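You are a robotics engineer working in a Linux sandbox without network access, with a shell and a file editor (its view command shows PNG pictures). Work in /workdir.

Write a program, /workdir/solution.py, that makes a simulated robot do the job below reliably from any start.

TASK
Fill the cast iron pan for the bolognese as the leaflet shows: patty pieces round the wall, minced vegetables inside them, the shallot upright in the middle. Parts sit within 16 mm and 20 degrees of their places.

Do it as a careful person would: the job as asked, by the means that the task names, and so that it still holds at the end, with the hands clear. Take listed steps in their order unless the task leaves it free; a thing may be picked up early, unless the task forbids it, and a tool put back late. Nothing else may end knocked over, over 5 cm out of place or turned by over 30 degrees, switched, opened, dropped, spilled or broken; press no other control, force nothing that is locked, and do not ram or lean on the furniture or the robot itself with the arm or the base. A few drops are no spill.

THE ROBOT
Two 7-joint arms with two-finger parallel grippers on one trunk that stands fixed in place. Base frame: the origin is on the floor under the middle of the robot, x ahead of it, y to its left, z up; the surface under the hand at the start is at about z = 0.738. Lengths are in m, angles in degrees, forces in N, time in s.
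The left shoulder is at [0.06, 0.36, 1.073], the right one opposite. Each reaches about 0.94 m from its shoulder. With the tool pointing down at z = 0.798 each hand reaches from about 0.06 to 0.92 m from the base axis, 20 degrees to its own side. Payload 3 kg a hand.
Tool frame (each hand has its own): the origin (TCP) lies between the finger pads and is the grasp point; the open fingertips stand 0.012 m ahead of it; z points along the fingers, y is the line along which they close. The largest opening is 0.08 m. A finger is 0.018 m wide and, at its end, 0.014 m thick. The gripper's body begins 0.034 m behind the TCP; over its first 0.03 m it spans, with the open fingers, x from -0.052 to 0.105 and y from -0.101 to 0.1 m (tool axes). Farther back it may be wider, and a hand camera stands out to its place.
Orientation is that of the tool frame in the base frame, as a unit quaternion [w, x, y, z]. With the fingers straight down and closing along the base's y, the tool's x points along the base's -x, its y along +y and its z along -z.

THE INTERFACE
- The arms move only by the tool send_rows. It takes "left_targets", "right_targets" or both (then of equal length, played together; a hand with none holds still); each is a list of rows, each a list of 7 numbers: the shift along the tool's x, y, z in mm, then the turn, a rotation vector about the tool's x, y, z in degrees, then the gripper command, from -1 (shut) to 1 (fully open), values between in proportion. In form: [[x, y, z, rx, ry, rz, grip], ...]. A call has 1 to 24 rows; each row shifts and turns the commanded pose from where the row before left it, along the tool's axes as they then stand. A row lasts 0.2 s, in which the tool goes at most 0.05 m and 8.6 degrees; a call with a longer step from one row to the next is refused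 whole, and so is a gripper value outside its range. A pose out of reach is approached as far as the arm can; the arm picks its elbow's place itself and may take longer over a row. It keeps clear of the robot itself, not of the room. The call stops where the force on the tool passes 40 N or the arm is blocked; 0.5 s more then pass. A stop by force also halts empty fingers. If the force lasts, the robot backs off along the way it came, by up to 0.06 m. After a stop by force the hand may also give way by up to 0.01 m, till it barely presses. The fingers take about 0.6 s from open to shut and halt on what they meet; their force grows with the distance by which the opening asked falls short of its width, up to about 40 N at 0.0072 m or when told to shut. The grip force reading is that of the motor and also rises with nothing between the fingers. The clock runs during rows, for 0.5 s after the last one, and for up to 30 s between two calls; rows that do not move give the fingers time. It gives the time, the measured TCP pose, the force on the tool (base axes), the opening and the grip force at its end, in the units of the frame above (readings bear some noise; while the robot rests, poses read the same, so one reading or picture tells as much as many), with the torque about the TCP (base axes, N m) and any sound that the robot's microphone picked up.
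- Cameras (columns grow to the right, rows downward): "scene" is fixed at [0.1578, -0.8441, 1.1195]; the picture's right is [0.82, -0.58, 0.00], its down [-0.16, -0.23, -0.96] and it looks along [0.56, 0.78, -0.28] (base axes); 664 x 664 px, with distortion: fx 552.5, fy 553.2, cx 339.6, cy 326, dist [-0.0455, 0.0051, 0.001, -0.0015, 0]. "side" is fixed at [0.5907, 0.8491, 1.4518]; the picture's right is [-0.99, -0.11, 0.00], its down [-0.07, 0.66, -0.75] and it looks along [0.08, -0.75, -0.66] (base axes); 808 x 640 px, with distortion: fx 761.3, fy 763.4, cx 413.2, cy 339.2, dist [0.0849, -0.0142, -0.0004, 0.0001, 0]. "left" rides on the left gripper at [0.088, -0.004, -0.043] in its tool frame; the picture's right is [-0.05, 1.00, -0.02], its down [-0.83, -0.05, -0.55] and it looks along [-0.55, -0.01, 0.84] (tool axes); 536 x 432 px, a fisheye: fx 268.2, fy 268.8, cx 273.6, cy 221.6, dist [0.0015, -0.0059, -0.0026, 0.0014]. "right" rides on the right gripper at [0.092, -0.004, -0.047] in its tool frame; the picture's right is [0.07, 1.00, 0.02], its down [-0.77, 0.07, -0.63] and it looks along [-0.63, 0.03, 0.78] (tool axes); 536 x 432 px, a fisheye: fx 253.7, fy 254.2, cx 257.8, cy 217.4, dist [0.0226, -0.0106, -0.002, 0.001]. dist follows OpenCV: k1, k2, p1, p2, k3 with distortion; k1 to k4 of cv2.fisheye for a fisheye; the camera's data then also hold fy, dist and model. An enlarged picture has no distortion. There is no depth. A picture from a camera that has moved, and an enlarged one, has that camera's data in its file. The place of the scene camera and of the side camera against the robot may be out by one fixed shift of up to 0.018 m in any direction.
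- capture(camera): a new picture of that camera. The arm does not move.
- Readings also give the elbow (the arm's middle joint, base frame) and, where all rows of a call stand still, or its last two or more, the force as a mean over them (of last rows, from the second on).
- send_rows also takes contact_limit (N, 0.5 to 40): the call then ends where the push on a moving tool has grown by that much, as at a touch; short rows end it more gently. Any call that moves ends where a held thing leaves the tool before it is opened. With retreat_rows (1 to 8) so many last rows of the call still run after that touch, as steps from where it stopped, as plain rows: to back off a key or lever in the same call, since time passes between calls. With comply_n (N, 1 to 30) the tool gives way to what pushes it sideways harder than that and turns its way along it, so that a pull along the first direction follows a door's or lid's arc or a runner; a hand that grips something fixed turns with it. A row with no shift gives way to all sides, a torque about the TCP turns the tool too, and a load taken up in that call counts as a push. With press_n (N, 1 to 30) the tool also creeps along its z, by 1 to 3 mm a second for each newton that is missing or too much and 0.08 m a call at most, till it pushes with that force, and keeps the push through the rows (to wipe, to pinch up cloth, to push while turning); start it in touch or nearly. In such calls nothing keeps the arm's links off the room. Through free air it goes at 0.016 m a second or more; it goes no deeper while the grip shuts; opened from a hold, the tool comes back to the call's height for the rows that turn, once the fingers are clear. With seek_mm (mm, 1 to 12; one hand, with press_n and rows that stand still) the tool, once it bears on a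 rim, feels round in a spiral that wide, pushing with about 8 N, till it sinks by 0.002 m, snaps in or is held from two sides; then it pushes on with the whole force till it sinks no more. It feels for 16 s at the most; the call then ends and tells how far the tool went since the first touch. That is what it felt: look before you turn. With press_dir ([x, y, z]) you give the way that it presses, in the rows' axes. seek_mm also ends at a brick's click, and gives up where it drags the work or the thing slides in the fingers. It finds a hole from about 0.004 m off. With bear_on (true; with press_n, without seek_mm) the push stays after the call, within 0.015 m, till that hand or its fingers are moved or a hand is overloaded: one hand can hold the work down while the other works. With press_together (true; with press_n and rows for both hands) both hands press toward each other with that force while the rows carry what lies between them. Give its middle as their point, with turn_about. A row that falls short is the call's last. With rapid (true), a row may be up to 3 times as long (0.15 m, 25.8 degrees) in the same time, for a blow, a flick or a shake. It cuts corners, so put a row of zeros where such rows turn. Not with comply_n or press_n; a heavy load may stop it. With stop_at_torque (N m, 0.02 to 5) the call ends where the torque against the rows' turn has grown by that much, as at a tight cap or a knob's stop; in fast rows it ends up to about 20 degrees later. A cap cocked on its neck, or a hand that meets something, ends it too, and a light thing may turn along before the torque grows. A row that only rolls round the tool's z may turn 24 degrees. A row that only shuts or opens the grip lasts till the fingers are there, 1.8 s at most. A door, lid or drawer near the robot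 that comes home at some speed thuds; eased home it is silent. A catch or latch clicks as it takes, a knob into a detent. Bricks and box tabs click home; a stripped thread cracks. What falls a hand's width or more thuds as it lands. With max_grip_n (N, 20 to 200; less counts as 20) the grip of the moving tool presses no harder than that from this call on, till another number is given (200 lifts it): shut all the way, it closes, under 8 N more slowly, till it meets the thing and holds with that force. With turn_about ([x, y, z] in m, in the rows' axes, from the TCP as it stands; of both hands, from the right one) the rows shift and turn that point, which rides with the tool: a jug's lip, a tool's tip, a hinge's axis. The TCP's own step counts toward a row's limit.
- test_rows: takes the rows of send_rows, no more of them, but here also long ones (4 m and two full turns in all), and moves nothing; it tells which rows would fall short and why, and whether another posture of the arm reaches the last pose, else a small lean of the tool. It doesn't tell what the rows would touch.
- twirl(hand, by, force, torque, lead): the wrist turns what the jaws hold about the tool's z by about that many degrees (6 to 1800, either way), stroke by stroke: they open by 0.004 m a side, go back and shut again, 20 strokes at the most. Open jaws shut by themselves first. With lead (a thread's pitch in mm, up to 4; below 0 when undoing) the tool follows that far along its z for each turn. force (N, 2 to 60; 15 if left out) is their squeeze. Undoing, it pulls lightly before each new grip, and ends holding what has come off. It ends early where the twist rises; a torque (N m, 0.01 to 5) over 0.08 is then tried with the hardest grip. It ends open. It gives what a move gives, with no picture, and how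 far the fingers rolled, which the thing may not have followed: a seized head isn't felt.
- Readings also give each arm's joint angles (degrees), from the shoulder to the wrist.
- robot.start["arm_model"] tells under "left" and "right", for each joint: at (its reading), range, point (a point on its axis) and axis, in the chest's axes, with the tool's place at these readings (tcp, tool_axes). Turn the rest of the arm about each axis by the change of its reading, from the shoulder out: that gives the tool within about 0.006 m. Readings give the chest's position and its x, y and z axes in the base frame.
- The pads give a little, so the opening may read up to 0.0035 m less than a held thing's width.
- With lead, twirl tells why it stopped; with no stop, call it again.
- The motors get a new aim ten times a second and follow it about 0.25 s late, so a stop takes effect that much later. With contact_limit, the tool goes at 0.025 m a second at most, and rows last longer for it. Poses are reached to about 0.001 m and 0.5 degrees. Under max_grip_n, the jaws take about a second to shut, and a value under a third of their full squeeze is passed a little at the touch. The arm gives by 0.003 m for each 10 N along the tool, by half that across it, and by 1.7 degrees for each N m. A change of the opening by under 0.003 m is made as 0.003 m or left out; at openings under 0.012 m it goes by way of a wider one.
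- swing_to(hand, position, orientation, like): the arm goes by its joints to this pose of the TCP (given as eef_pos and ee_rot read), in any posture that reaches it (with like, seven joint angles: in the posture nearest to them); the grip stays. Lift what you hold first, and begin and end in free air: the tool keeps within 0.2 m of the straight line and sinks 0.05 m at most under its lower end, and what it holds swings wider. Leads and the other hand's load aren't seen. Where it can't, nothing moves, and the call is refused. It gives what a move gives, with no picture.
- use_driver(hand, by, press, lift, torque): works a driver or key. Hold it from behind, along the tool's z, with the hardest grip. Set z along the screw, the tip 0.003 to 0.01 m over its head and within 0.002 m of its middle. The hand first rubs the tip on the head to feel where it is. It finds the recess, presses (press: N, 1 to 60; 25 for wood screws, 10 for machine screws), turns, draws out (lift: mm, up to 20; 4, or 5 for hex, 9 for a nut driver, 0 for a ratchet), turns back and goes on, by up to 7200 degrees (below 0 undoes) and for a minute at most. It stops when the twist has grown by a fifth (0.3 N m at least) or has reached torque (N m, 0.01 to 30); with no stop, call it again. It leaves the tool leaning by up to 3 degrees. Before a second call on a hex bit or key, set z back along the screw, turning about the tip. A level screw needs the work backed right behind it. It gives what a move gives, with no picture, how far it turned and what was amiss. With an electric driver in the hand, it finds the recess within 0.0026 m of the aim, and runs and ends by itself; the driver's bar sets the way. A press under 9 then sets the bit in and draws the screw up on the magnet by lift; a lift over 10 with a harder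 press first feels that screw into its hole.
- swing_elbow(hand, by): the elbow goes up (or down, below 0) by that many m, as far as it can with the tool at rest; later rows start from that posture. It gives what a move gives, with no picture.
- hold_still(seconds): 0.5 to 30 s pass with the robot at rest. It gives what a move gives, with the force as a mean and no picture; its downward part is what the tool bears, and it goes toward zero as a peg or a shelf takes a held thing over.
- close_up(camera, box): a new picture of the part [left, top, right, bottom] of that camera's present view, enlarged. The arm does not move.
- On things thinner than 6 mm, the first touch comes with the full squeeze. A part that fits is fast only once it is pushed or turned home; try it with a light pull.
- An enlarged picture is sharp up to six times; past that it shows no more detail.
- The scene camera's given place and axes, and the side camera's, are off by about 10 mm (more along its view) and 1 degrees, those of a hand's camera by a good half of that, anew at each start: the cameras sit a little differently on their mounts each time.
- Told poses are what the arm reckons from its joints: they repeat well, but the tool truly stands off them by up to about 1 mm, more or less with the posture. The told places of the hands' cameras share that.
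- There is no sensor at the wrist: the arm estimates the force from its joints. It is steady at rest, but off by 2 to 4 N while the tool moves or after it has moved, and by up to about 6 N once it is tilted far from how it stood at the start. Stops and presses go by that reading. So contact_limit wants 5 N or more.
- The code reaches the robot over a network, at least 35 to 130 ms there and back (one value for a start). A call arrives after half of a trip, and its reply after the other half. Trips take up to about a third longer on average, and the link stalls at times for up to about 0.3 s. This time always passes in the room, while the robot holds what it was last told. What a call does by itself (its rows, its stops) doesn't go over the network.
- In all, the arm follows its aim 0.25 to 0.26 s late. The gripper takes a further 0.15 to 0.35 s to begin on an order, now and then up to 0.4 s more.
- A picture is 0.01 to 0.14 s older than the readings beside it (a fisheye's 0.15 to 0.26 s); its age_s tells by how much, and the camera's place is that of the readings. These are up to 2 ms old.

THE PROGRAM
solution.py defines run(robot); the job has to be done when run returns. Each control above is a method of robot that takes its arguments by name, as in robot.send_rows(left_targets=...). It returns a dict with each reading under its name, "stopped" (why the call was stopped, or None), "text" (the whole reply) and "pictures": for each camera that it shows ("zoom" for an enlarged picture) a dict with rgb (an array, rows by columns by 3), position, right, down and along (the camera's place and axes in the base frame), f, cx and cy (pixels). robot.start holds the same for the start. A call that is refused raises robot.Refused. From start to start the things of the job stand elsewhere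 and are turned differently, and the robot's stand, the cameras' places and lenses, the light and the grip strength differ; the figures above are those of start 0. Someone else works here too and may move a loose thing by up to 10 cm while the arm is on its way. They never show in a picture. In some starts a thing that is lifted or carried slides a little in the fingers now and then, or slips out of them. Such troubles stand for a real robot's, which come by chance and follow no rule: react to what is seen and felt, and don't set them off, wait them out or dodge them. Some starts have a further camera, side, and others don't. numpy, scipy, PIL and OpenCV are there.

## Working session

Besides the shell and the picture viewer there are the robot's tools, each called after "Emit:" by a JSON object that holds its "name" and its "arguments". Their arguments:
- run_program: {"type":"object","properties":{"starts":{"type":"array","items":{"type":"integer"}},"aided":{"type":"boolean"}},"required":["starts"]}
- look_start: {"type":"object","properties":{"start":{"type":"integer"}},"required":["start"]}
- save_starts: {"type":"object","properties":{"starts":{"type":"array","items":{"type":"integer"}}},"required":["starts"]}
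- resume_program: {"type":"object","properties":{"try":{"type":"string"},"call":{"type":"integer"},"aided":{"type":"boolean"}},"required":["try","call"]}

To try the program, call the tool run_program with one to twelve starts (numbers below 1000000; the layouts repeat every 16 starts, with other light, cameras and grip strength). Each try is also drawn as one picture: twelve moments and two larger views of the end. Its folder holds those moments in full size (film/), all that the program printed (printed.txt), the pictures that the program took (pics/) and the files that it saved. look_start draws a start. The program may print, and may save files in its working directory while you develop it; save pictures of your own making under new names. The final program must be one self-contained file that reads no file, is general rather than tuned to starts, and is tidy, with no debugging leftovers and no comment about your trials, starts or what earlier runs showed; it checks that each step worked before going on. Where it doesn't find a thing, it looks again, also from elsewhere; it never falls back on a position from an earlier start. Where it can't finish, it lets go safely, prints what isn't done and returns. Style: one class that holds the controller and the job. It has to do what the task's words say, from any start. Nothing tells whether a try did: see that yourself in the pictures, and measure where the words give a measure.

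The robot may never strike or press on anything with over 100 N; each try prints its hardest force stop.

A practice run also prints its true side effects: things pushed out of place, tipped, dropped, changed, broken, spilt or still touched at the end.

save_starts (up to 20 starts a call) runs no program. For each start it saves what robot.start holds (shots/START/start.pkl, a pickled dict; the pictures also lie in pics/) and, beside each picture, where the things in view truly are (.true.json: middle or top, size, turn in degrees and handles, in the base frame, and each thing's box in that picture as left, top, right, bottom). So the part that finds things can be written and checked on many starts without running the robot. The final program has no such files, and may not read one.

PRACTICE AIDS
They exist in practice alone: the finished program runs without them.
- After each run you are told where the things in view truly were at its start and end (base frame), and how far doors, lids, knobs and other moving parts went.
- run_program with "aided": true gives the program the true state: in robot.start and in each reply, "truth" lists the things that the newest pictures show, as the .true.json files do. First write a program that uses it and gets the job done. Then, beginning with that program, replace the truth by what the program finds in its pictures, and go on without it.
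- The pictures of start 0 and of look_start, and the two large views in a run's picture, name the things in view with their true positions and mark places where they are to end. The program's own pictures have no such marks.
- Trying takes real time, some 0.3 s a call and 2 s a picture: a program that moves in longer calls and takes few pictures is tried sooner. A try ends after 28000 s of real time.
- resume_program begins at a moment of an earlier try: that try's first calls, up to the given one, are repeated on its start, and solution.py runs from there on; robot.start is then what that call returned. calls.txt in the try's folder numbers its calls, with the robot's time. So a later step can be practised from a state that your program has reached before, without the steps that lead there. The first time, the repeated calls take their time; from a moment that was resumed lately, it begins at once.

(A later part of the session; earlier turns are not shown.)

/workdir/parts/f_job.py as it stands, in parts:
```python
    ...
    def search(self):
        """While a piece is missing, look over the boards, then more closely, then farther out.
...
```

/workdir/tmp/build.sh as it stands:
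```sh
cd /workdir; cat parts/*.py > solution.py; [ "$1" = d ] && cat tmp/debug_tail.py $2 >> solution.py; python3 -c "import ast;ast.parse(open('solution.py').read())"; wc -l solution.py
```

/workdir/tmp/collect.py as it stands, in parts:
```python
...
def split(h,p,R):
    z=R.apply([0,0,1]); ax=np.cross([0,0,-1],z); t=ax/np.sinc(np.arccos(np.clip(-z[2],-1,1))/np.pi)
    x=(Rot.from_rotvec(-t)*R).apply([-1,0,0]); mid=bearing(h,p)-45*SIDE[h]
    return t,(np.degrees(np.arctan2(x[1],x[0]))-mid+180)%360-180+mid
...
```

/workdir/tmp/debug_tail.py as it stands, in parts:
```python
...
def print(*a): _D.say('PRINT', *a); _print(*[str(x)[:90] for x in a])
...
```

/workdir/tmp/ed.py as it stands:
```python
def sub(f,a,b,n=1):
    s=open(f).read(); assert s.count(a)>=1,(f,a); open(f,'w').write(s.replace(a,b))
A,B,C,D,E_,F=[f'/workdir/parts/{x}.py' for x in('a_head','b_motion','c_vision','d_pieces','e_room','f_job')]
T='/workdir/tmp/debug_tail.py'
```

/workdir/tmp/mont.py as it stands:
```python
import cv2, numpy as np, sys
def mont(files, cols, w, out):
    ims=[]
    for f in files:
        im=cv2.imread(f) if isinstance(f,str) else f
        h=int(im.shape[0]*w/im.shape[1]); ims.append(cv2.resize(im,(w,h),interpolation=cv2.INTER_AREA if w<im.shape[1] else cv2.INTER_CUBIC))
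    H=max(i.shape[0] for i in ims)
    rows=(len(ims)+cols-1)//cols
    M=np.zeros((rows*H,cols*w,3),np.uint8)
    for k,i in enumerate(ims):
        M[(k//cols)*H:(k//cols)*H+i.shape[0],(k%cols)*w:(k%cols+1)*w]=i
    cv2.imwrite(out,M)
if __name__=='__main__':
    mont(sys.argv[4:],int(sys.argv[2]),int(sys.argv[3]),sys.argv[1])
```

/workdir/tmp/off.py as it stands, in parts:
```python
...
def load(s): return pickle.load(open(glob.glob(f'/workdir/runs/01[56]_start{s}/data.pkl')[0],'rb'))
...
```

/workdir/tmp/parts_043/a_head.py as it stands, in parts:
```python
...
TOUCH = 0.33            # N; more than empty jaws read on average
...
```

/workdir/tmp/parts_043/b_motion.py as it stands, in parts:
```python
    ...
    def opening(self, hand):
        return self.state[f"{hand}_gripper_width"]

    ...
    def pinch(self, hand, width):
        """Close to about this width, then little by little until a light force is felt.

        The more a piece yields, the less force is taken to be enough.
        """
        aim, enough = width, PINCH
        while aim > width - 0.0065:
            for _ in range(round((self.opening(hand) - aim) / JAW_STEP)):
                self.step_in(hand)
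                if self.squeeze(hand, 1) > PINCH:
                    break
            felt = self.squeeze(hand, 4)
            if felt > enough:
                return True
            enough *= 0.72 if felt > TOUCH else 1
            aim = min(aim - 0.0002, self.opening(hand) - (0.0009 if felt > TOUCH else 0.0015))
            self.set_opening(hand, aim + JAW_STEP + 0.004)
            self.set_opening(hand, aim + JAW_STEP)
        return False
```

```bash
cd /workdir; cmp solution.py tmp/solution_047.py && echo clean; cat > tmp/t_carry.py <<'E'
import glob,re,sys,numpy as np
from collections import defaultdict
K=defaultdict(list)
for f in sorted(glob.glob('runs/0*_start*/log.txt')):
    n=int(f[5:8])
    if n<int(sys.argv[1]) or n in (26,27,28,29) or 31<=n<=41: continue
    for l in open(f):
        w=l.split()
        if len(w)<2: continue
        if w[1]=='TAKE': kind=w[3] if w[3] in('patty','shallot') else 'veg'
        if w[1]=='PINCH': m=[tuple(map(float,x.rstrip('m').split(':'))) for x in w[3:-1] if x.endswith('m')]
        if w[1]=='CARRY' and m and len(w)>2:
            c=[float(x.rstrip('m').split(':')[1]) for x in w[2:]]
            wt=[6 if x.endswith('m') else (0 if i+3<len(w) and w[i+3].endswith('m') else 1) for i,x in enumerate(w[2:])]
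            K[kind].append((m[-1][1],np.average(c,weights=wt),len(m)))
for k,v in K.items():
    v=np.array(v); print(k,len(v),'rounds',np.bincount(v[:,2].astype(int)))
    for a,b in ((0,.85),(.85,1.15),(1.15,1.45),(1.45,1.9),(1.9,2.6),(2.6,9)):
        s=(v[:,0]>=a)&(v[:,0]<b)
        if s.any(): print('  pinch',a,b,'n',s.sum(),'carry pct',np.percentile(v[s,1],[0,2,10,50]).round(2),'lost',(v[s,1]<0.33).sum())
E
python3 tmp/t_carry.py 15; grep -n "width" parts/e_room.py parts/f_job.py
```

```text
clean
patty 370 rounds [  0 306  64]
  pinch 0.85 1.15 n 7 carry pct [0.85 0.86 0.91 1.14] lost 0
  pinch 1.15 1.45 n 52 carry pct [0.96 1.05 1.12 1.4 ] lost 0
  pinch 1.45 1.9 n 92 carry pct [1.21 1.29 1.4  1.65] lost 0
  pinch 1.9 2.6 n 148 carry pct [1.45 1.5  1.75 2.1 ] lost 0
  pinch 2.6 9 n 71 carry pct [2.05 2.12 2.4  2.9 ] lost 0
veg 225 rounds [  0  92 121  11   1]
  pinch 0 0.85 n 2 carry pct [0.85 0.85 0.87 0.92] lost 0
  pinch 0.85 1.15 n 20 carry pct [0.86 0.87 0.99 1.1 ] lost 0
  pinch 1.15 1.45 n 106 carry pct [0.94 1.   1.1  1.3 ] lost 0
  pinch 1.45 1.9 n 76 carry pct [0.15 1.07 1.25 1.55] lost 1
  pinch 1.9 2.6 n 18 carry pct [1.45 1.48 1.59 1.92] lost 0
  pinch 2.6 9 n 3 carry pct [2.   2.04 2.18 2.9 ] lost 0
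shallot 48 rounds [ 0 37  1  1  1  4  4]
  pinch 0.85 1.15 n 3 carry pct [0.03 0.03 0.04 0.07] lost 3
  pinch 1.15 1.45 n 5 carry pct [0.1  0.11 0.14 0.85] lost 2
  pinch 1.45 1.9 n 12 carry pct [0.07 0.07 0.1  1.78] lost 3
  pinch 1.9 2.6 n 12 carry pct [0.07 0.07 0.27 2.18] lost 2
  pinch 2.6 9 n 16 carry pct [2.25 2.36 2.65 3.05] lost 0
parts/e_room.py:102:        The jaws stand so many steps wider than the width at which they squeeze it a little.
parts/e_room.py:106:        width = 1.96 * np.where(roll, half, radius) - 0.0012
parts/e_room.py:107:        opening = width + slack * JAW_STEP
parts/e_room.py:128:                      twist=self.to_polar(hand, position, rotation)[:, 5], width=width,
parts/e_room.py:172:                                  width=pick.width[i[n]], opening=pick.opening[i[n]])
parts/f_job.py:186:            if not self.pinch(hand, move.width):
```

```bash
cd /workdir/tmp; cp -r ../parts parts_047; python3 - <<'E'
from ed import *
sub(E_,'''        The jaws stand so many steps wider than the width at which they squeeze it a little.
''','''        The jaws stand so many steps wider than the width at which they barely touch soft food,
        or squeeze the firm shallot a little.
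''')
sub(E_,'''np.where(roll, half, radius) - 0.0012
''','''np.where(roll, half, radius) - 0.0012 * (piece.kind == "shallot")
''')
sub(B,'''        The more a piece yields, the less force is taken to be enough.
''','''        The last step has to begin well clear of the piece, or the jaws bear down after all. So
        the more a piece yields, the less force is taken to be enough.
''')
sub(B,'width - 0.0065','width - 0.0075')
sub(B,'''            enough *= 0.72 if felt > TOUCH else 1
            aim = min(aim - 0.0002, self.opening(hand) - (0.0009 if felt > TOUCH else 0.0015))
''','''            enough *= 0.65 if felt > TOUCH else 1
            aim = min(aim - 0.0002, self.opening(hand) - 0.0009)
''')
E
sh build.sh d
```

```text
1523 solution.py
```

Emit:
{"name": "run_program", "arguments": {"starts": [12012,13008,13011,13012,13015,13017]}}

```text
start 12012: the program ran to its end; ended at 1393 s after 888 calls; force stops 0; side effects: none; picture: runs/054_start12012/film.png
truly, at the start (base frame, m): cast iron pan middle [0.691, -0.165, 0.777], turned -86.0 degrees; patty piece middle [0.553, -0.395, 0.763], turned 98.0 degrees; patty piece middle [0.615, 0.248, 0.768], turned 82.0 degrees; patty piece middle [0.577, -0.517, 0.768], turned -65.0 degrees; patty piece middle [0.636, 0.056, 0.768], turned -42.0 degrees; patty piece middle [0.713, -0.544, 0.768], turned 122.0 degrees; patty piece middle [0.553, 0.08, 0.768], turned -108.0 degrees; patty piece middle [0.733, -0.381, 0.768], turned 83.0 degrees; patty piece middle [0.677, 0.208, 0.768], turned -29.0 degrees; patty piece middle [0.864, -0.452, 0.768], turned -165.0 degrees; patty piece middle [0.571, 0.156, 0.768], turned 40.0 degrees; minced carrot portion middle [0.843, 0.172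, 0.766], turned 178.0 degrees; minced celery portion middle [0.782, 0.064, 0.766], turned 167.0 degrees; minced onion portion middle [0.768, -0.539, 0.766], turned 0.0 degrees; minced carrot portion middle [0.818, -0.474, 0.766], turned 17.0 degrees; minced celery portion middle [0.761, -0.605, 0.766], turned 176.0 degrees
truly, at the end (base frame, m): cast iron pan middle [0.691, -0.165, 0.777], turned -86.0 degrees; patty piece middle [0.759, -0.239, 0.764], turned 128.0 degrees; patty piece middle [0.601, -0.203, 0.764], turned 73.0 degrees; patty piece middle [0.796, -0.189, 0.764], turned 75.0 degrees; patty piece middle [0.591, -0.141, 0.764], turned -42.0 degrees; patty piece middle [0.747, -0.075, 0.764], turned 152.0 degrees; patty piece middle [0.784, -0.127, 0.764], turned -138.0 degrees; patty piece middle [0.702, -0.266, 0.764], turned 93.0 degrees; patty piece middle [0.628, -0.087, 0.764], turned -59.0 degrees; patty piece middle [0.639, -0.251, 0.764], turned 95.0 degrees; patty piece middle [0.685, -0.06, 0.764], turned 19.0 degrees; minced carrot portion middle [0.689, -0.12, 0.763], turned -113.0 degrees; minced celery portion middle [0.652, -0.145, 0.763], turned 107.0 degrees; minced onion portion middle [0.657, -0.19, 0.763], turned 27.0 degrees; minced carrot portion middle [0.697, -0.211, 0.763], turned 37.0 degrees; minced celery portion middle [0.735, -0.184, 0.763], turned -145.0 degrees
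Trying again: the left hand did not get there: stopped in row 10 (left hand): the held thi
The pan is filled.

start 13008: the program ran to its end; ended at 1619 s after 1057 calls; force stops 0; side effects: none; picture: runs/054_start13008/film.png
truly, at the start (base frame, m): cast iron pan middle [0.706, 0.001, 0.768], turned -88.0 degrees; patty piece middle [0.676, -0.286, 0.76], turned 136.0 degrees; patty piece middle [0.632, 0.413, 0.755], turned -105.0 degrees; patty piece middle [0.55, -0.251, 0.76], turned -131.0 degrees; patty piece middle [0.641, 0.331, 0.76], turned 45.0 degrees; patty piece middle [0.822, -0.355, 0.76], turned 151.0 degrees; patty piece middle [0.624, 0.263, 0.76], turned -9.0 degrees; patty piece middle [0.783, -0.475, 0.75], turned -161.0 degrees; patty piece middle [0.739, 0.45, 0.76], turned 69.0 degrees; patty piece middle [0.682, -0.412, 0.76], turned -92.0 degrees; patty piece middle [0.731, 0.291, 0.76], turned -134.0 degrees; minced carrot portion middle [0.684, -0.232, 0.759], turned -32.0 degrees; minced celery portion middle [0.915, 0.314, 0.759], turned -111.0 degrees; minced onion portion middle [0.607, -0.419, 0.759], turned -65.0 degrees; minced carrot portion middle [0.923, 0.416, 0.754], turned 1.0 degrees; minced celery portion middle [0.838, 0.167, 0.753], turned 89.0 degrees
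truly, at the end (base frame, m): cast iron pan middle [0.706, 0.001, 0.768], turned -88.0 degrees; patty piece middle [0.608, -0.035, 0.755], turned -123.0 degrees; patty piece middle [0.705, 0.105, 0.755], turned 176.0 degrees; patty piece middle [0.65, -0.086, 0.755], turned -122.0 degrees; patty piece middle [0.77, 0.086, 0.755], turned -5.0 degrees; patty piece middle [0.71, -0.104, 0.755], turned 139.0 degrees; patty piece middle [0.609, 0.03, 0.755], turned -30.0 degrees; patty piece middle [0.769, -0.083, 0.755], turned -119.0 degrees; patty piece middle [0.645, 0.085, 0.755], turned 70.0 degrees; patty piece middle [0.807, -0.03, 0.755], turned -52.0 degrees; patty piece middle [0.806, 0.034, 0.755], turned -175.0 degrees; minced carrot portion middle [0.708, -0.047, 0.754], turned -12.0 degrees; minced celery portion middle [0.665, 0.024, 0.754], turned 8.0 degrees; minced onion portion middle [0.668, -0.023, 0.754], turned -26.0 degrees; minced carrot portion middle [0.707, 0.048, 0.754], turned 101.0 degrees; minced celery portion middle [0.749, -0.023, 0.754], turned 7.0 degrees
Trying again: the carrot is no longer where it was seen
Trying again: the celery slipped from the fingers
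Trying again: the carrot slipped from the fingers
Trying again: the carrot slipped from the fingers
Trying again: the carrot slipped from the fingers
The pan is filled.

start 13011: the program ran to its end; ended at 1466 s after 950 calls; force stops 0; side effects: none; picture: runs/054_start13011/film.png
truly, at the start (base frame, m): cast iron pan middle [0.739, -0.146, 0.761], turned -72.0 degrees; patty piece middle [0.632, -0.492, 0.754], turned 66.0 degrees; patty piece middle [0.524, 0.265, 0.754], turned 94.0 degrees; patty piece middle [0.711, -0.587, 0.754], turned -117.0 degrees; patty piece middle [0.556, 0.127, 0.754], turned 108.0 degrees; patty piece middle [0.905, -0.491, 0.754], turned 128.0 degrees; patty piece middle [0.55, 0.022, 0.749], turned -157.0 degrees; patty piece middle [0.718, -0.501, 0.754], turned -160.0 degrees; patty piece middle [0.668, 0.27, 0.754], turned -86.0 degrees; patty piece middle [0.637, -0.446, 0.754], turned -113.0 degrees; patty piece middle [0.664, 0.089, 0.754], turned -55.0 degrees; minced carrot portion middle [0.786, 0.214, 0.753], turned 33.0 degrees; minced celery portion middle [0.844, -0.461, 0.753], turned 28.0 degrees; minced onion portion middle [0.738, -0.35, 0.748], turned -93.0 degrees; minced carrot portion middle [0.718, 0.271, 0.753], turned -180.0 degrees; minced celery portion middle [0.793, -0.539, 0.753], turned 21.0 degrees
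truly, at the end (base frame, m): cast iron pan middle [0.739, -0.146, 0.761], turned -72.0 degrees; patty piece middle [0.663, -0.204, 0.749], turned 85.0 degrees; patty piece middle [0.824, -0.201, 0.749], turned 55.0 degrees; patty piece middle [0.768, -0.051, 0.749], turned -78.0 degrees; patty piece middle [0.711, -0.24, 0.749], turned 70.0 degrees; patty piece middle [0.819, -0.084, 0.749], turned 178.0 degrees; patty piece middle [0.658, -0.087, 0.749], turned -126.0 degrees; patty piece middle [0.772, -0.238, 0.749], turned -136.0 degrees; patty piece middle [0.641, -0.146, 0.749], turned -126.0 degrees; patty piece middle [0.843, -0.144, 0.749], turned -13.0 degrees; patty piece middle [0.71, -0.051, 0.749], turned -54.0 degrees; minced carrot portion middle [0.727, -0.103, 0.748], turned 3.0 degrees; minced celery portion middle [0.784, -0.153, 0.748], turned 48.0 degrees; minced onion portion middle [0.709, -0.179, 0.748], turned 37.0 degrees; minced carrot portion middle [0.756, -0.185, 0.748], turned -150.0 degrees; minced celery portion middle [0.697, -0.137, 0.748], turned 60.0 degrees
The pan is filled.

start 13012: the program ran to its end; ended at 1188 s after 771 calls; force stops 0; side effects: none; picture: runs/054_start13012/film.png
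truly, at the start (base frame, m): cast iron pan middle [0.684, 0.041, 0.773], turned -81.0 degrees; patty piece middle [0.561, -0.186, 0.767], turned 86.0 degrees; patty piece middle [0.606, 0.418, 0.767], turned 78.0 degrees; patty piece middle [0.608, -0.412, 0.767], turned 63.0 degrees; patty piece middle [0.588, 0.373, 0.767], turned -98.0 degrees; patty piece middle [0.887, -0.255, 0.756], turned -60.0 degrees; patty piece middle [0.639, 0.264, 0.767], turned 22.0 degrees; patty piece middle [0.66, -0.408, 0.767], turned -82.0 degrees; patty piece middle [0.673, 0.379, 0.767], turned -81.0 degrees; patty piece middle [0.787, -0.308, 0.767], turned 176.0 degrees; patty piece middle [0.661, 0.456, 0.767], turned 3.0 degrees; minced carrot portion middle [0.76, -0.375, 0.766], turned -129.0 degrees; minced celery portion middle [0.788, -0.243, 0.766], turned 105.0 degrees; minced onion portion middle [0.8, 0.286, 0.766], turned 96.0 degrees; minced carrot portion middle [0.839, 0.523, 0.766], turned -97.0 degrees; minced celery portion middle [0.781, -0.173, 0.766], turned 41.0 degrees
truly, at the end (base frame, m): cast iron pan middle [0.684, 0.041, 0.773], turned -81.0 degrees; patty piece middle [0.59, 0.056, 0.761], turned 76.0 degrees; patty piece middle [0.73, 0.123, 0.761], turned 28.0 degrees; patty piece middle [0.751, -0.025, 0.761], turned -177.0 degrees; patty piece middle [0.617, 0.108, 0.761], turned -136.0 degrees; patty piece middle [0.639, -0.045, 0.761], turned 169.0 degrees; patty piece middle [0.671, 0.132, 0.761], turned 13.0 degrees; patty piece middle [0.599, -0.002, 0.761], turned -41.0 degrees; patty piece middle [0.768, 0.082, 0.761], turned -160.0 degrees; patty piece middle [0.698, -0.052, 0.761], turned -164.0 degrees; patty piece middle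 [0.78, 0.022, 0.761], turned -108.0 degrees; minced carrot portion middle [0.69, -0.001, 0.76], turned -98.0 degrees; minced celery portion middle [0.644, 0.056, 0.76], turned 135.0 degrees; minced onion portion middle [0.651, 0.013, 0.76], turned 65.0 degrees; minced carrot portion middle [0.677, 0.08, 0.76], turned -108.0 degrees; minced celery portion middle [0.723, 0.025, 0.76], turned 61.0 degrees
The pan is filled.

start 13015: the program ran to its end; ended at 1287 s after 837 calls; force stops 0; side effects: none; picture: runs/054_start13015/film.png
truly, at the start (base frame, m): cast iron pan middle [0.632, -0.037, 0.772], turned -92.0 degrees; patty piece middle [0.442, -0.429, 0.765], turned 124.0 degrees; patty piece middle [0.547, 0.417, 0.765], turned -58.0 degrees; patty piece middle [0.701, -0.404, 0.765], turned -176.0 degrees; patty piece middle [0.636, 0.398, 0.765], turned -89.0 degrees; patty piece middle [0.552, -0.289, 0.765], turned 161.0 degrees; patty piece middle [0.625, 0.355, 0.765], turned 6.0 degrees; patty piece middle [0.666, -0.326, 0.765], turned 76.0 degrees; patty piece middle [0.605, 0.206, 0.765], turned -134.0 degrees; patty piece middle [0.539, -0.227, 0.765], turned -17.0 degrees; patty piece middle [0.523, 0.306, 0.765], turned -65.0 degrees; minced carrot portion middle [0.789, -0.328, 0.764], turned 99.0 degrees; minced celery portion middle [0.577, -0.363, 0.764], turned 177.0 degrees; minced onion portion middle [0.569, -0.448, 0.764], turned 5.0 degrees; minced carrot portion middle [0.735, 0.436, 0.755], turned -17.0 degrees; minced celery portion middle [0.826, 0.363, 0.764], turned -141.0 degrees
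truly, at the end (base frame, m): cast iron pan middle [0.632, -0.037, 0.772], turned -92.0 degrees; patty piece middle [0.574, -0.109, 0.761], turned -166.0 degrees; patty piece middle [0.581, 0.043, 0.761], turned -107.0 degrees; patty piece middle [0.682, -0.115, 0.761], turned -145.0 degrees; patty piece middle [0.69, 0.038, 0.761], turned -109.0 degrees; patty piece middle [0.629, -0.129, 0.761], turned -139.0 degrees; patty piece middle [0.637, 0.056, 0.761], turned -45.0 degrees; patty piece middle [0.545, -0.061, 0.761], turned 106.0 degrees; patty piece middle [0.546, -0.003, 0.761], turned -154.0 degrees; patty piece middle [0.72, -0.069, 0.761], turned 74.0 degrees; patty piece middle [0.721, -0.011, 0.761], turned -174.0 degrees; minced carrot portion middle [0.629, -0.077, 0.76], turned 107.0 degrees; minced celery portion middle [0.667, -0.06, 0.76], turned -123.0 degrees; minced onion portion middle [0.595, -0.055, 0.76], turned 45.0 degrees; minced carrot portion middle [0.634, 0.005, 0.76], turned 3.0 degrees; minced celery portion middle [0.598, -0.013, 0.76], turned -171.0 degrees
The pan is filled.

start 13017: the program ran to its end; ended at 1339 s after 891 calls; force stops 0; side effects: none; picture: runs/054_start13017/film.png
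truly, at the start (base frame, m): cast iron pan middle [0.724, -0.046, 0.771], turned -81.0 degrees; patty piece middle [0.67, -0.263, 0.764], turned -126.0 degrees; patty piece middle [0.669, 0.296, 0.764], turned 53.0 degrees; patty piece middle [0.848, -0.383, 0.764], turned 163.0 degrees; patty piece middle [0.551, 0.259, 0.764], turned 93.0 degrees; patty piece middle [0.662, -0.472, 0.764], turned 155.0 degrees; patty piece middle [0.662, 0.155, 0.764], turned 111.0 degrees; patty piece middle [0.778, -0.281, 0.764], turned 142.0 degrees; patty piece middle [0.559, 0.141, 0.764], turned 114.0 degrees; patty piece middle [0.673, -0.377, 0.764], turned -35.0 degrees; patty piece middle [0.635, 0.395, 0.764], turned 159.0 degrees; minced carrot portion middle [0.759, -0.483, 0.763], turned 93.0 degrees; minced celery portion middle [0.919, -0.257, 0.763], turned -79.0 degrees; minced onion portion middle [0.854, -0.455, 0.763], turned 8.0 degrees; minced carrot portion middle [0.751, 0.455, 0.753], turned -5.0 degrees; minced celery portion middle [0.794, 0.175, 0.763], turned 142.0 degrees
truly, at the end (base frame, m): cast iron pan middle [0.724, -0.046, 0.771], turned -81.0 degrees; patty piece middle [0.822, -0.063, 0.759], turned 134.0 degrees; patty piece middle [0.656, 0.023, 0.759], turned 22.0 degrees; patty piece middle [0.634, -0.092, 0.759], turned 44.0 degrees; patty piece middle [0.82, 0.001, 0.759], turned 63.0 degrees; patty piece middle [0.794, -0.117, 0.759], turned -174.0 degrees; patty piece middle [0.772, 0.045, 0.759], turned 90.0 degrees; patty piece middle [0.739, -0.145, 0.759], turned 153.0 degrees; patty piece middle [0.627, -0.03, 0.759], turned 95.0 degrees; patty piece middle [0.678, -0.137, 0.759], turned -5.0 degrees; patty piece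 middle [0.709, 0.054, 0.759], turned 130.0 degrees; minced carrot portion middle [0.729, -0.092, 0.758], turned 123.0 degrees; minced celery portion middle [0.765, -0.065, 0.758], turned -100.0 degrees; minced onion portion middle [0.69, -0.077, 0.758], turned -63.0 degrees; minced carrot portion middle [0.719, -0.003, 0.758], turned -45.0 degrees; minced celery portion middle [0.682, -0.031, 0.758], turned 112.0 degrees
The pan is filled.
```

```bash
cd /workdir; sh tmp/build.sh; python3 tmp/t_pinch.py 54 | sed 's/np.float64//g' | grep -v "^  L"; python3 tmp/t_carry.py 54
```

```text
1454 solution.py
patty 60 first force pct [0.    0.095 0.1   0.5   0.825 1.6   1.782 1.9  ] last [0.959 1.1   1.6   2.215 2.6   2.6  ]
  stop share by last force [((0.8), 1, (0.0)), ((1.0), 3, (0.0)), ((1.2), 13, (0.0)), ((1.4), 12, (0.08)), ((1.6), 8, (0.0)), ((1.8), 14, (0.07)), ((2.0), 3, (0.0)), ((2.2), 3, (0.0)), ((2.4), 1, (0.0)), ((2.6), 2, (0.0))]
veg 42 first force pct [0.    0.005 0.3   0.5   0.775 1.395 1.636 1.8  ] last [0.8   0.9   1.1   1.6   2.449 2.9  ]
  stop share by last force [((0.8), 7, (0.0)), ((1.0), 15, (0.07)), ((1.2), 9, (0.22)), ((1.4), 6, (0.0)), ((1.6), 3, (0.33)), ((1.8), 1, (0.0)), ((2.8), 1, (0.0))]
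shallot 8 first force pct [1.135 1.275 2.425 2.8   3.425 3.565 3.593 3.6  ] last [1.677 1.985 2.95  3.565 3.593 3.6  ]
  stop share by last force [((1.6), 1, (0.0)), ((2.6), 2, (0.5)), ((2.8), 1, (0.0)), ((3.0), 1, (0.0))]
patty 60 rounds [ 0  9 35 15  1]
  pinch 0.85 1.15 n 4 carry pct [1.1  1.11 1.16 1.31] lost 0
  pinch 1.15 1.45 n 21 carry pct [0.96 0.97 1.03 1.3 ] lost 0
  pinch 1.45 1.9 n 21 carry pct [1.3  1.34 1.5  1.65] lost 0
  pinch 1.9 2.6 n 12 carry pct [1.55 1.56 1.62 2.05] lost 0
  pinch 2.6 9 n 2 carry pct [2.1  2.11 2.14 2.28] lost 0
veg 42 rounds [ 0  5 22 15]
  pinch 0 0.85 n 2 carry pct [0.1  0.12 0.18 0.5 ] lost 1
  pinch 0.85 1.15 n 20 carry pct [0.77 0.78 0.85 0.98] lost 0
  pinch 1.15 1.45 n 12 carry pct [0.03 0.04 0.11 1.08] lost 2
  pinch 1.45 1.9 n 7 carry pct [0.07 0.21 0.78 1.6 ] lost 1
  pinch 2.6 9 n 1 carry pct [2.65 2.65 2.65 2.65] lost 0
shallot 8 rounds [0 7 1]
  pinch 1.45 1.9 n 1 carry pct [1.3 1.3 1.3 1.3] lost 0
  pinch 2.6 9 n 7 carry pct [2.6  2.61 2.63 3.15] lost 0
```

```bash
cd /workdir; grep -B7 "slipped" runs/054_start13008/log.txt | grep "TAKE\|PINCH\|CARRY\|STOP\|CREEP\|SOUND" | cut -c1-210; echo; grep -A5 "TAKE left c" runs/054_start13008/log.txt | grep "TAKE\|PINCH\|CARRY" | cut -c1-170 | sed 's/\(PINCH [0-9.]*\).*\( [0-9.:]*m True\)/\1 ..\2/' | tail -22; echo;  grep -B8 "did not get there" runs/054_start12012/log.txt | grep -v LOOK | cut -c1-190
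```

```text
[1057] CARRY 30.0:1.8 30.0:1.2
[1078] TAKE left celery [0.837 0.167 0.754] t26 -> [ 0.748 -0.022  0.754] cost 19.7 slack 12 lean 14/12 rise 9.5/10.5
[1090] CREEP [-0.1 -0.2 32.7] [ 0.9 -0.3 -0.1] 0.3 [-0.8, -0.9, -0.1]
[1098] PINCH 31.0 40.1:0.1 37.0:0.1 34.1:0.1 31.7:1.7 31.4:1.4m True
[1118] CARRY 31.0:0.1 31.0:0.1m 31.0:0.0 31.0:0.1m 31.0:0.0 31.0:0.0m
[1269] CARRY 30.7:1.2 30.7:0.8 30.7:1.1m
[1298] TAKE left carrot [0.923 0.417 0.754] t28 -> [0.706 0.047 0.754] cost 22.8 slack 12 lean 27/33 rise 9.1/10.5
[1310] CREEP [-2.3  7.1 32.5] [ 0.6 -0.2 -0.2] 0.2 [-0.4, -1.3, 0.8]
[1324] PINCH 31.0 40.6:0.2 37.4:0.1 34.6:0.1 31.7:1.0 31.7:0.7m 31.2:0.8 31.2:0.8m True
[1344] CARRY 30.7:0.0 30.7:0.1m 30.7:0.1 30.7:0.1m 30.7:0.2 30.7:0.1m
[1364] TAKE left carrot [0.924 0.418 0.754] t23 -> [0.706 0.047 0.754] cost 21.9 slack 12 lean 26/30 rise 9.3/10.5
[1377] CREEP [-1.8  5.3 32.8] [0.  0.2 0.1] 0.3 [-0.2, -1.5, 0.9]
[1392] PINCH 31.0 40.6:0.1 37.4:0.1 34.6:0.1 31.9:1.1 31.9:0.9m 31.4:0.9 31.4:1.5m True
[1411] CARRY 31.0:0.0 31.0:0.0m 31.0:0.0 31.0:0.1m 31.0:0.1 31.0:0.1m
[1431] TAKE left carrot [0.924 0.419 0.753] t25 -> [0.706 0.047 0.754] cost 22.0 slack 12 lean 27/30 rise 9.3/10.5
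[1444] CREEP [-2.8  6.  32.5] [ 0.3  0.5 -0.8] 0.3 [-0.4, -1.0, 1.5]
[1452] PINCH 31.0 39.8:0.1 36.7:0.1 33.8:0.2 31.2:1.1 31.2:1.4m True
[1471] CARRY 30.7:0.0 30.7:0.0m 30.7:0.0 30.7:0.1m 30.7:0.0 30.7:0.0m

[1009] TAKE left celery [0.914 0.314 0.759] t0 -> [0.666 0.023 0.754] cost 7.9 slack 12 lean 24/24 rise 9.5/10.5
[1040] PINCH 31.0 .. 30.0:1.0m True
[1057] CARRY 30.0:1.8 30.0:1.2
[1078] TAKE left celery [0.837 0.167 0.754] t26 -> [ 0.748 -0.022  0.754] cost 19.7 slack 12 lean 14/12 rise 9.5/10.5
[1098] PINCH 31.0 .. 31.4:1.4m True
[1118] CARRY 31.0:0.1 31.0:0.1m 31.0:0.0 31.0:0.1m 31.0:0.0 31.0:0.0m
[1210] TAKE left celery [0.841 0.164 0.749] t0 -> [ 0.748 -0.022  0.754] cost 23.9 slack 12 lean 15/15 rise 12.5/13.5
[1246] PINCH 31.0 .. 30.7:1.1m True
[1269] CARRY 30.7:1.2 30.7:0.8 30.7:1.1m
[1298] TAKE left carrot [0.923 0.417 0.754] t28 -> [0.706 0.047 0.754] cost 22.8 slack 12 lean 27/33 rise 9.1/10.5
[1324] PINCH 31.0 .. 31.2:0.8m True
[1344] CARRY 30.7:0.0 30.7:0.1m 30.7:0.1 30.7:0.1m 30.7:0.2 30.7:0.1m
[1364] TAKE left carrot [0.924 0.418 0.754] t23 -> [0.706 0.047 0.754] cost 21.9 slack 12 lean 26/30 rise 9.3/10.5
[1392] PINCH 31.0 .. 31.4:1.5m True
[1411] CARRY 31.0:0.0 31.0:0.0m 31.0:0.0 31.0:0.1m 31.0:0.1 31.0:0.1m
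[1431] TAKE left carrot [0.924 0.419 0.753] t25 -> [0.706 0.047 0.754] cost 22.0 slack 12 lean 27/30 rise 9.3/10.5
[1452] PINCH 31.0 .. 31.2:1.4m True
[1471] CARRY 30.7:0.0 30.7:0.0m 30.7:0.0 30.7:0.1m 30.7:0.0 30.7:0.0m
[1492] TAKE left carrot [0.921 0.422 0.753] t25 -> [0.706 0.047 0.754] cost 22.8 slack 12 lean 27/30 rise 9.2/10.5
[1513] PINCH 31.0 .. 31.4:1.3m True

[1265] ELBOW left [ 24. -32. -48. 152. -29.  54. -97.] [  -8.  -23.  -15.  153.   -8.   49. -114.] None [0.3 0.  0.2] 0.0
[1274] TAKE left shallot [0.817 0.095 0.781] t0 -> [ 0.694 -0.165  0.776] cost 5.9 slack 12 lean 24/24 rise 9.5/10.5
[1284] CREEP [ 0.7  0.3 47. ] [-0.8 -1.  -0.4] 0.2 [-0.4, -0.8, 1.8]
[1293] PINCH 33.8 42.6:0.1 39.7:0.1 36.5:0.0 34.8:3.2 34.8:3.5m True
[1298] STOP left stopped in row 10 (left hand): the held thing left the tool; the commanded pose is now the measured one [0.6938, -0.1653, 0.8566] [-1.0, 0.0, -0.9]
[1306] CREEP [ 0.6  0.2 60.3] [0.6 0.  1. ] 0.2 [0.3, 1.1, 1.1]
[1311] CARRY 34.8:4.0 34.5:3.6
[1311] PRINT Trying again: the left hand did not get there: stopped in row 10 (left hand): the held thing left the tool; the commanded pose is now the measured one
```

```bash
cd /workdir; python3 - <<'E'
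import glob,re
for f in sorted(glob.glob('runs/0*_start*/log.txt')):
    n=int(f[5:8])
    if n<20 or n in (26,27,28,29) or 31<=n<=41: continue
    on=False
    for l in open(f):
        w=l.split()
        if len(w)<2: continue
        if w[1]=='TAKE':
            t=int(re.search(r' t(\d+) ',l).group(1)); on=t>10 and w[3] not in('shallot','patty'); head=f"{f[5:20]} {w[3]} t{t} {l[l.index('lean'):].strip()}"
        if on and w[1]=='PINCH': head+=' aim '+w[2]+' '+' '.join(x for x in w if x.endswith('m'))
        if on and w[1]=='CARRY': print(head,'|',*w[2:5])
E
tail -22 runs/054_start13008/log.txt | grep "PINCH\|CARRY" | cut -c1-200; cd tmp; python3 - <<'E'
import pickle,glob,cv2,numpy as np
from mont import mont
ims=[]
for f in sorted(glob.glob('../runs/054_start13008/d*_p*.pkl')):
    d=pickle.load(open(f,'rb')); t=d['state']['time']
    if 1078<t<1092 or 1298<t<1540:
        im=cv2.resize(cv2.convertScaleAbs(d['view']['rgb'][...,::-1].copy(),alpha=1.3),(360,360),interpolation=cv2.INTER_AREA); cv2.putText(im,f'{t:.0f}',(3,16),0,0.6,(0,0,255),1); ims.append(im)
mont(ims,3,360,'a.png')
E
```

```text
020_start256/lo celery t26 lean 17/15 rise 9.5/10.5 aim 30.0 30.6:2.4m | 30.6:2.0 30.6:2.1
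020_start256/lo carrot t29 lean 28/36 rise 9.1/10.5 aim 30.0 30.6:1.4m | 30.2:1.0 30.2:1.2m 30.2:1.1
020_start259/lo onion t32 lean 3/18 rise 8.9/10.5 aim 28.3 28.6:1.8m | 28.6:1.1 28.6:1.7m 28.6:1.7
020_start272/lo carrot t30 lean 28/39 rise 9.0/10.5 aim 29.8 30.0:1.4m | 30.5:2.9 30.5:3.1
020_start275/lo onion t30 lean 6/24 rise 9.0/10.5 aim 28.3 28.2:0.8m 27.9:1.6m | 27.9:1.0 27.9:1.6m 27.9:2.2
024_start288/lo celery t25 lean 21/9 rise 9.3/10.5 aim 30.0 30.2:1.7m | 30.2:1.4 29.9:0.0 29.9:0.0m
024_start291/lo onion t27 lean 5/30 rise 8.5/10.5 aim 28.2 28.3:0.9m 27.7:1.4m | 27.7:1.4 27.7:1.3
024_start295/lo onion t27 lean 9/6 rise 9.2/10.5 aim 26.3 26.9:2.0m | 26.9:2.1 26.9:1.9
025_start288/lo celery t87 lean 6/55 rise 9.0/6.1 aim 20.7 21.2:1.5m | 21.2:1.6 21.2:0.9 21.2:1.4m
025_start288/lo carrot t28 lean 30/30 rise 12.0/13.5 aim 30.0 31.0:2.6m | 31.0:1.8 31.0:2.2
025_start288/lo celery t90 lean 12/54 rise 12.7/10.5 aim 30.0 30.2:0.5m 29.5:1.5m | 29.5:1.5 29.5:1.8
042_start8003/l onion t30 lean 4/18 rise 9.1/10.5 aim 28.1 28.4:1.6m | 28.4:1.2 28.4:1.9
042_start8007/l onion t23 lean 6/18 rise 8.7/10.5 aim 26.6 27.4:1.6m | 27.4:1.9 27.4:1.3
042_start8019/l onion t27 lean 6/18 rise 9.2/10.5 aim 28.3 28.3:1.8m | 28.3:1.9 28.3:1.1 28.3:1.6m
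054_start13008/ celery t26 lean 14/12 rise 9.5/10.5 aim 31.0 31.4:1.4m | 31.0:0.1 31.0:0.1m 31.0:0.0
054_start13008/ carrot t28 lean 27/33 rise 9.1/10.5 aim 31.0 31.7:0.7m 31.2:0.8m | 30.7:0.0 30.7:0.1m 30.7:0.1
054_start13008/ carrot t23 lean 26/30 rise 9.3/10.5 aim 31.0 31.9:0.9m 31.4:1.5m | 31.0:0.0 31.0:0.0m 31.0:0.0
054_start13008/ carrot t25 lean 27/30 rise 9.3/10.5 aim 31.0 31.2:1.4m | 30.7:0.0 30.7:0.0m 30.7:0.0
054_start13008/ carrot t25 lean 27/30 rise 9.2/10.5 aim 31.0 31.4:1.3m | 31.2:0.0 31.2:0.4m 31.2:0.5
054_start13011/ onion t25 lean 6/30 rise 8.6/10.5 aim 29.6 30.1:0.1m 29.2:0.3m 28.3:1.1m | 28.3:0.4 28.3:1.0m 28.3:0.8
054_start13015/ onion t27 lean 9/18 rise 8.5/10.5 aim 27.6 27.7:0.0m 27.0:1.2m | 27.0:1.2 27.0:0.9 27.0:1.1m
054_start13015/ carrot t18 lean 6/0 rise 9.4/10.5 aim 27.6 28.1:0.1m 27.0:0.5m 26.6:1.6m | 26.6:1.9 26.6:1.3
[1471] CARRY 30.7:0.0 30.7:0.0m 30.7:0.0 30.7:0.1m 30.7:0.0 30.7:0.0m
[1513] PINCH 31.0 39.8:0.2 37.0:0.1 33.8:0.0 31.4:1.6 31.4:1.3m True
[1542] CARRY 31.2:0.0 31.2:0.4m 31.2:0.5 31.2:0.5m
[1576] PINCH 34.0 43.0:0.2 40.1:0.0 37.0:0.0 35.0:2.6 35.0:2.7m True
[1592] CARRY 35.0:2.6 35.0:2.6
```

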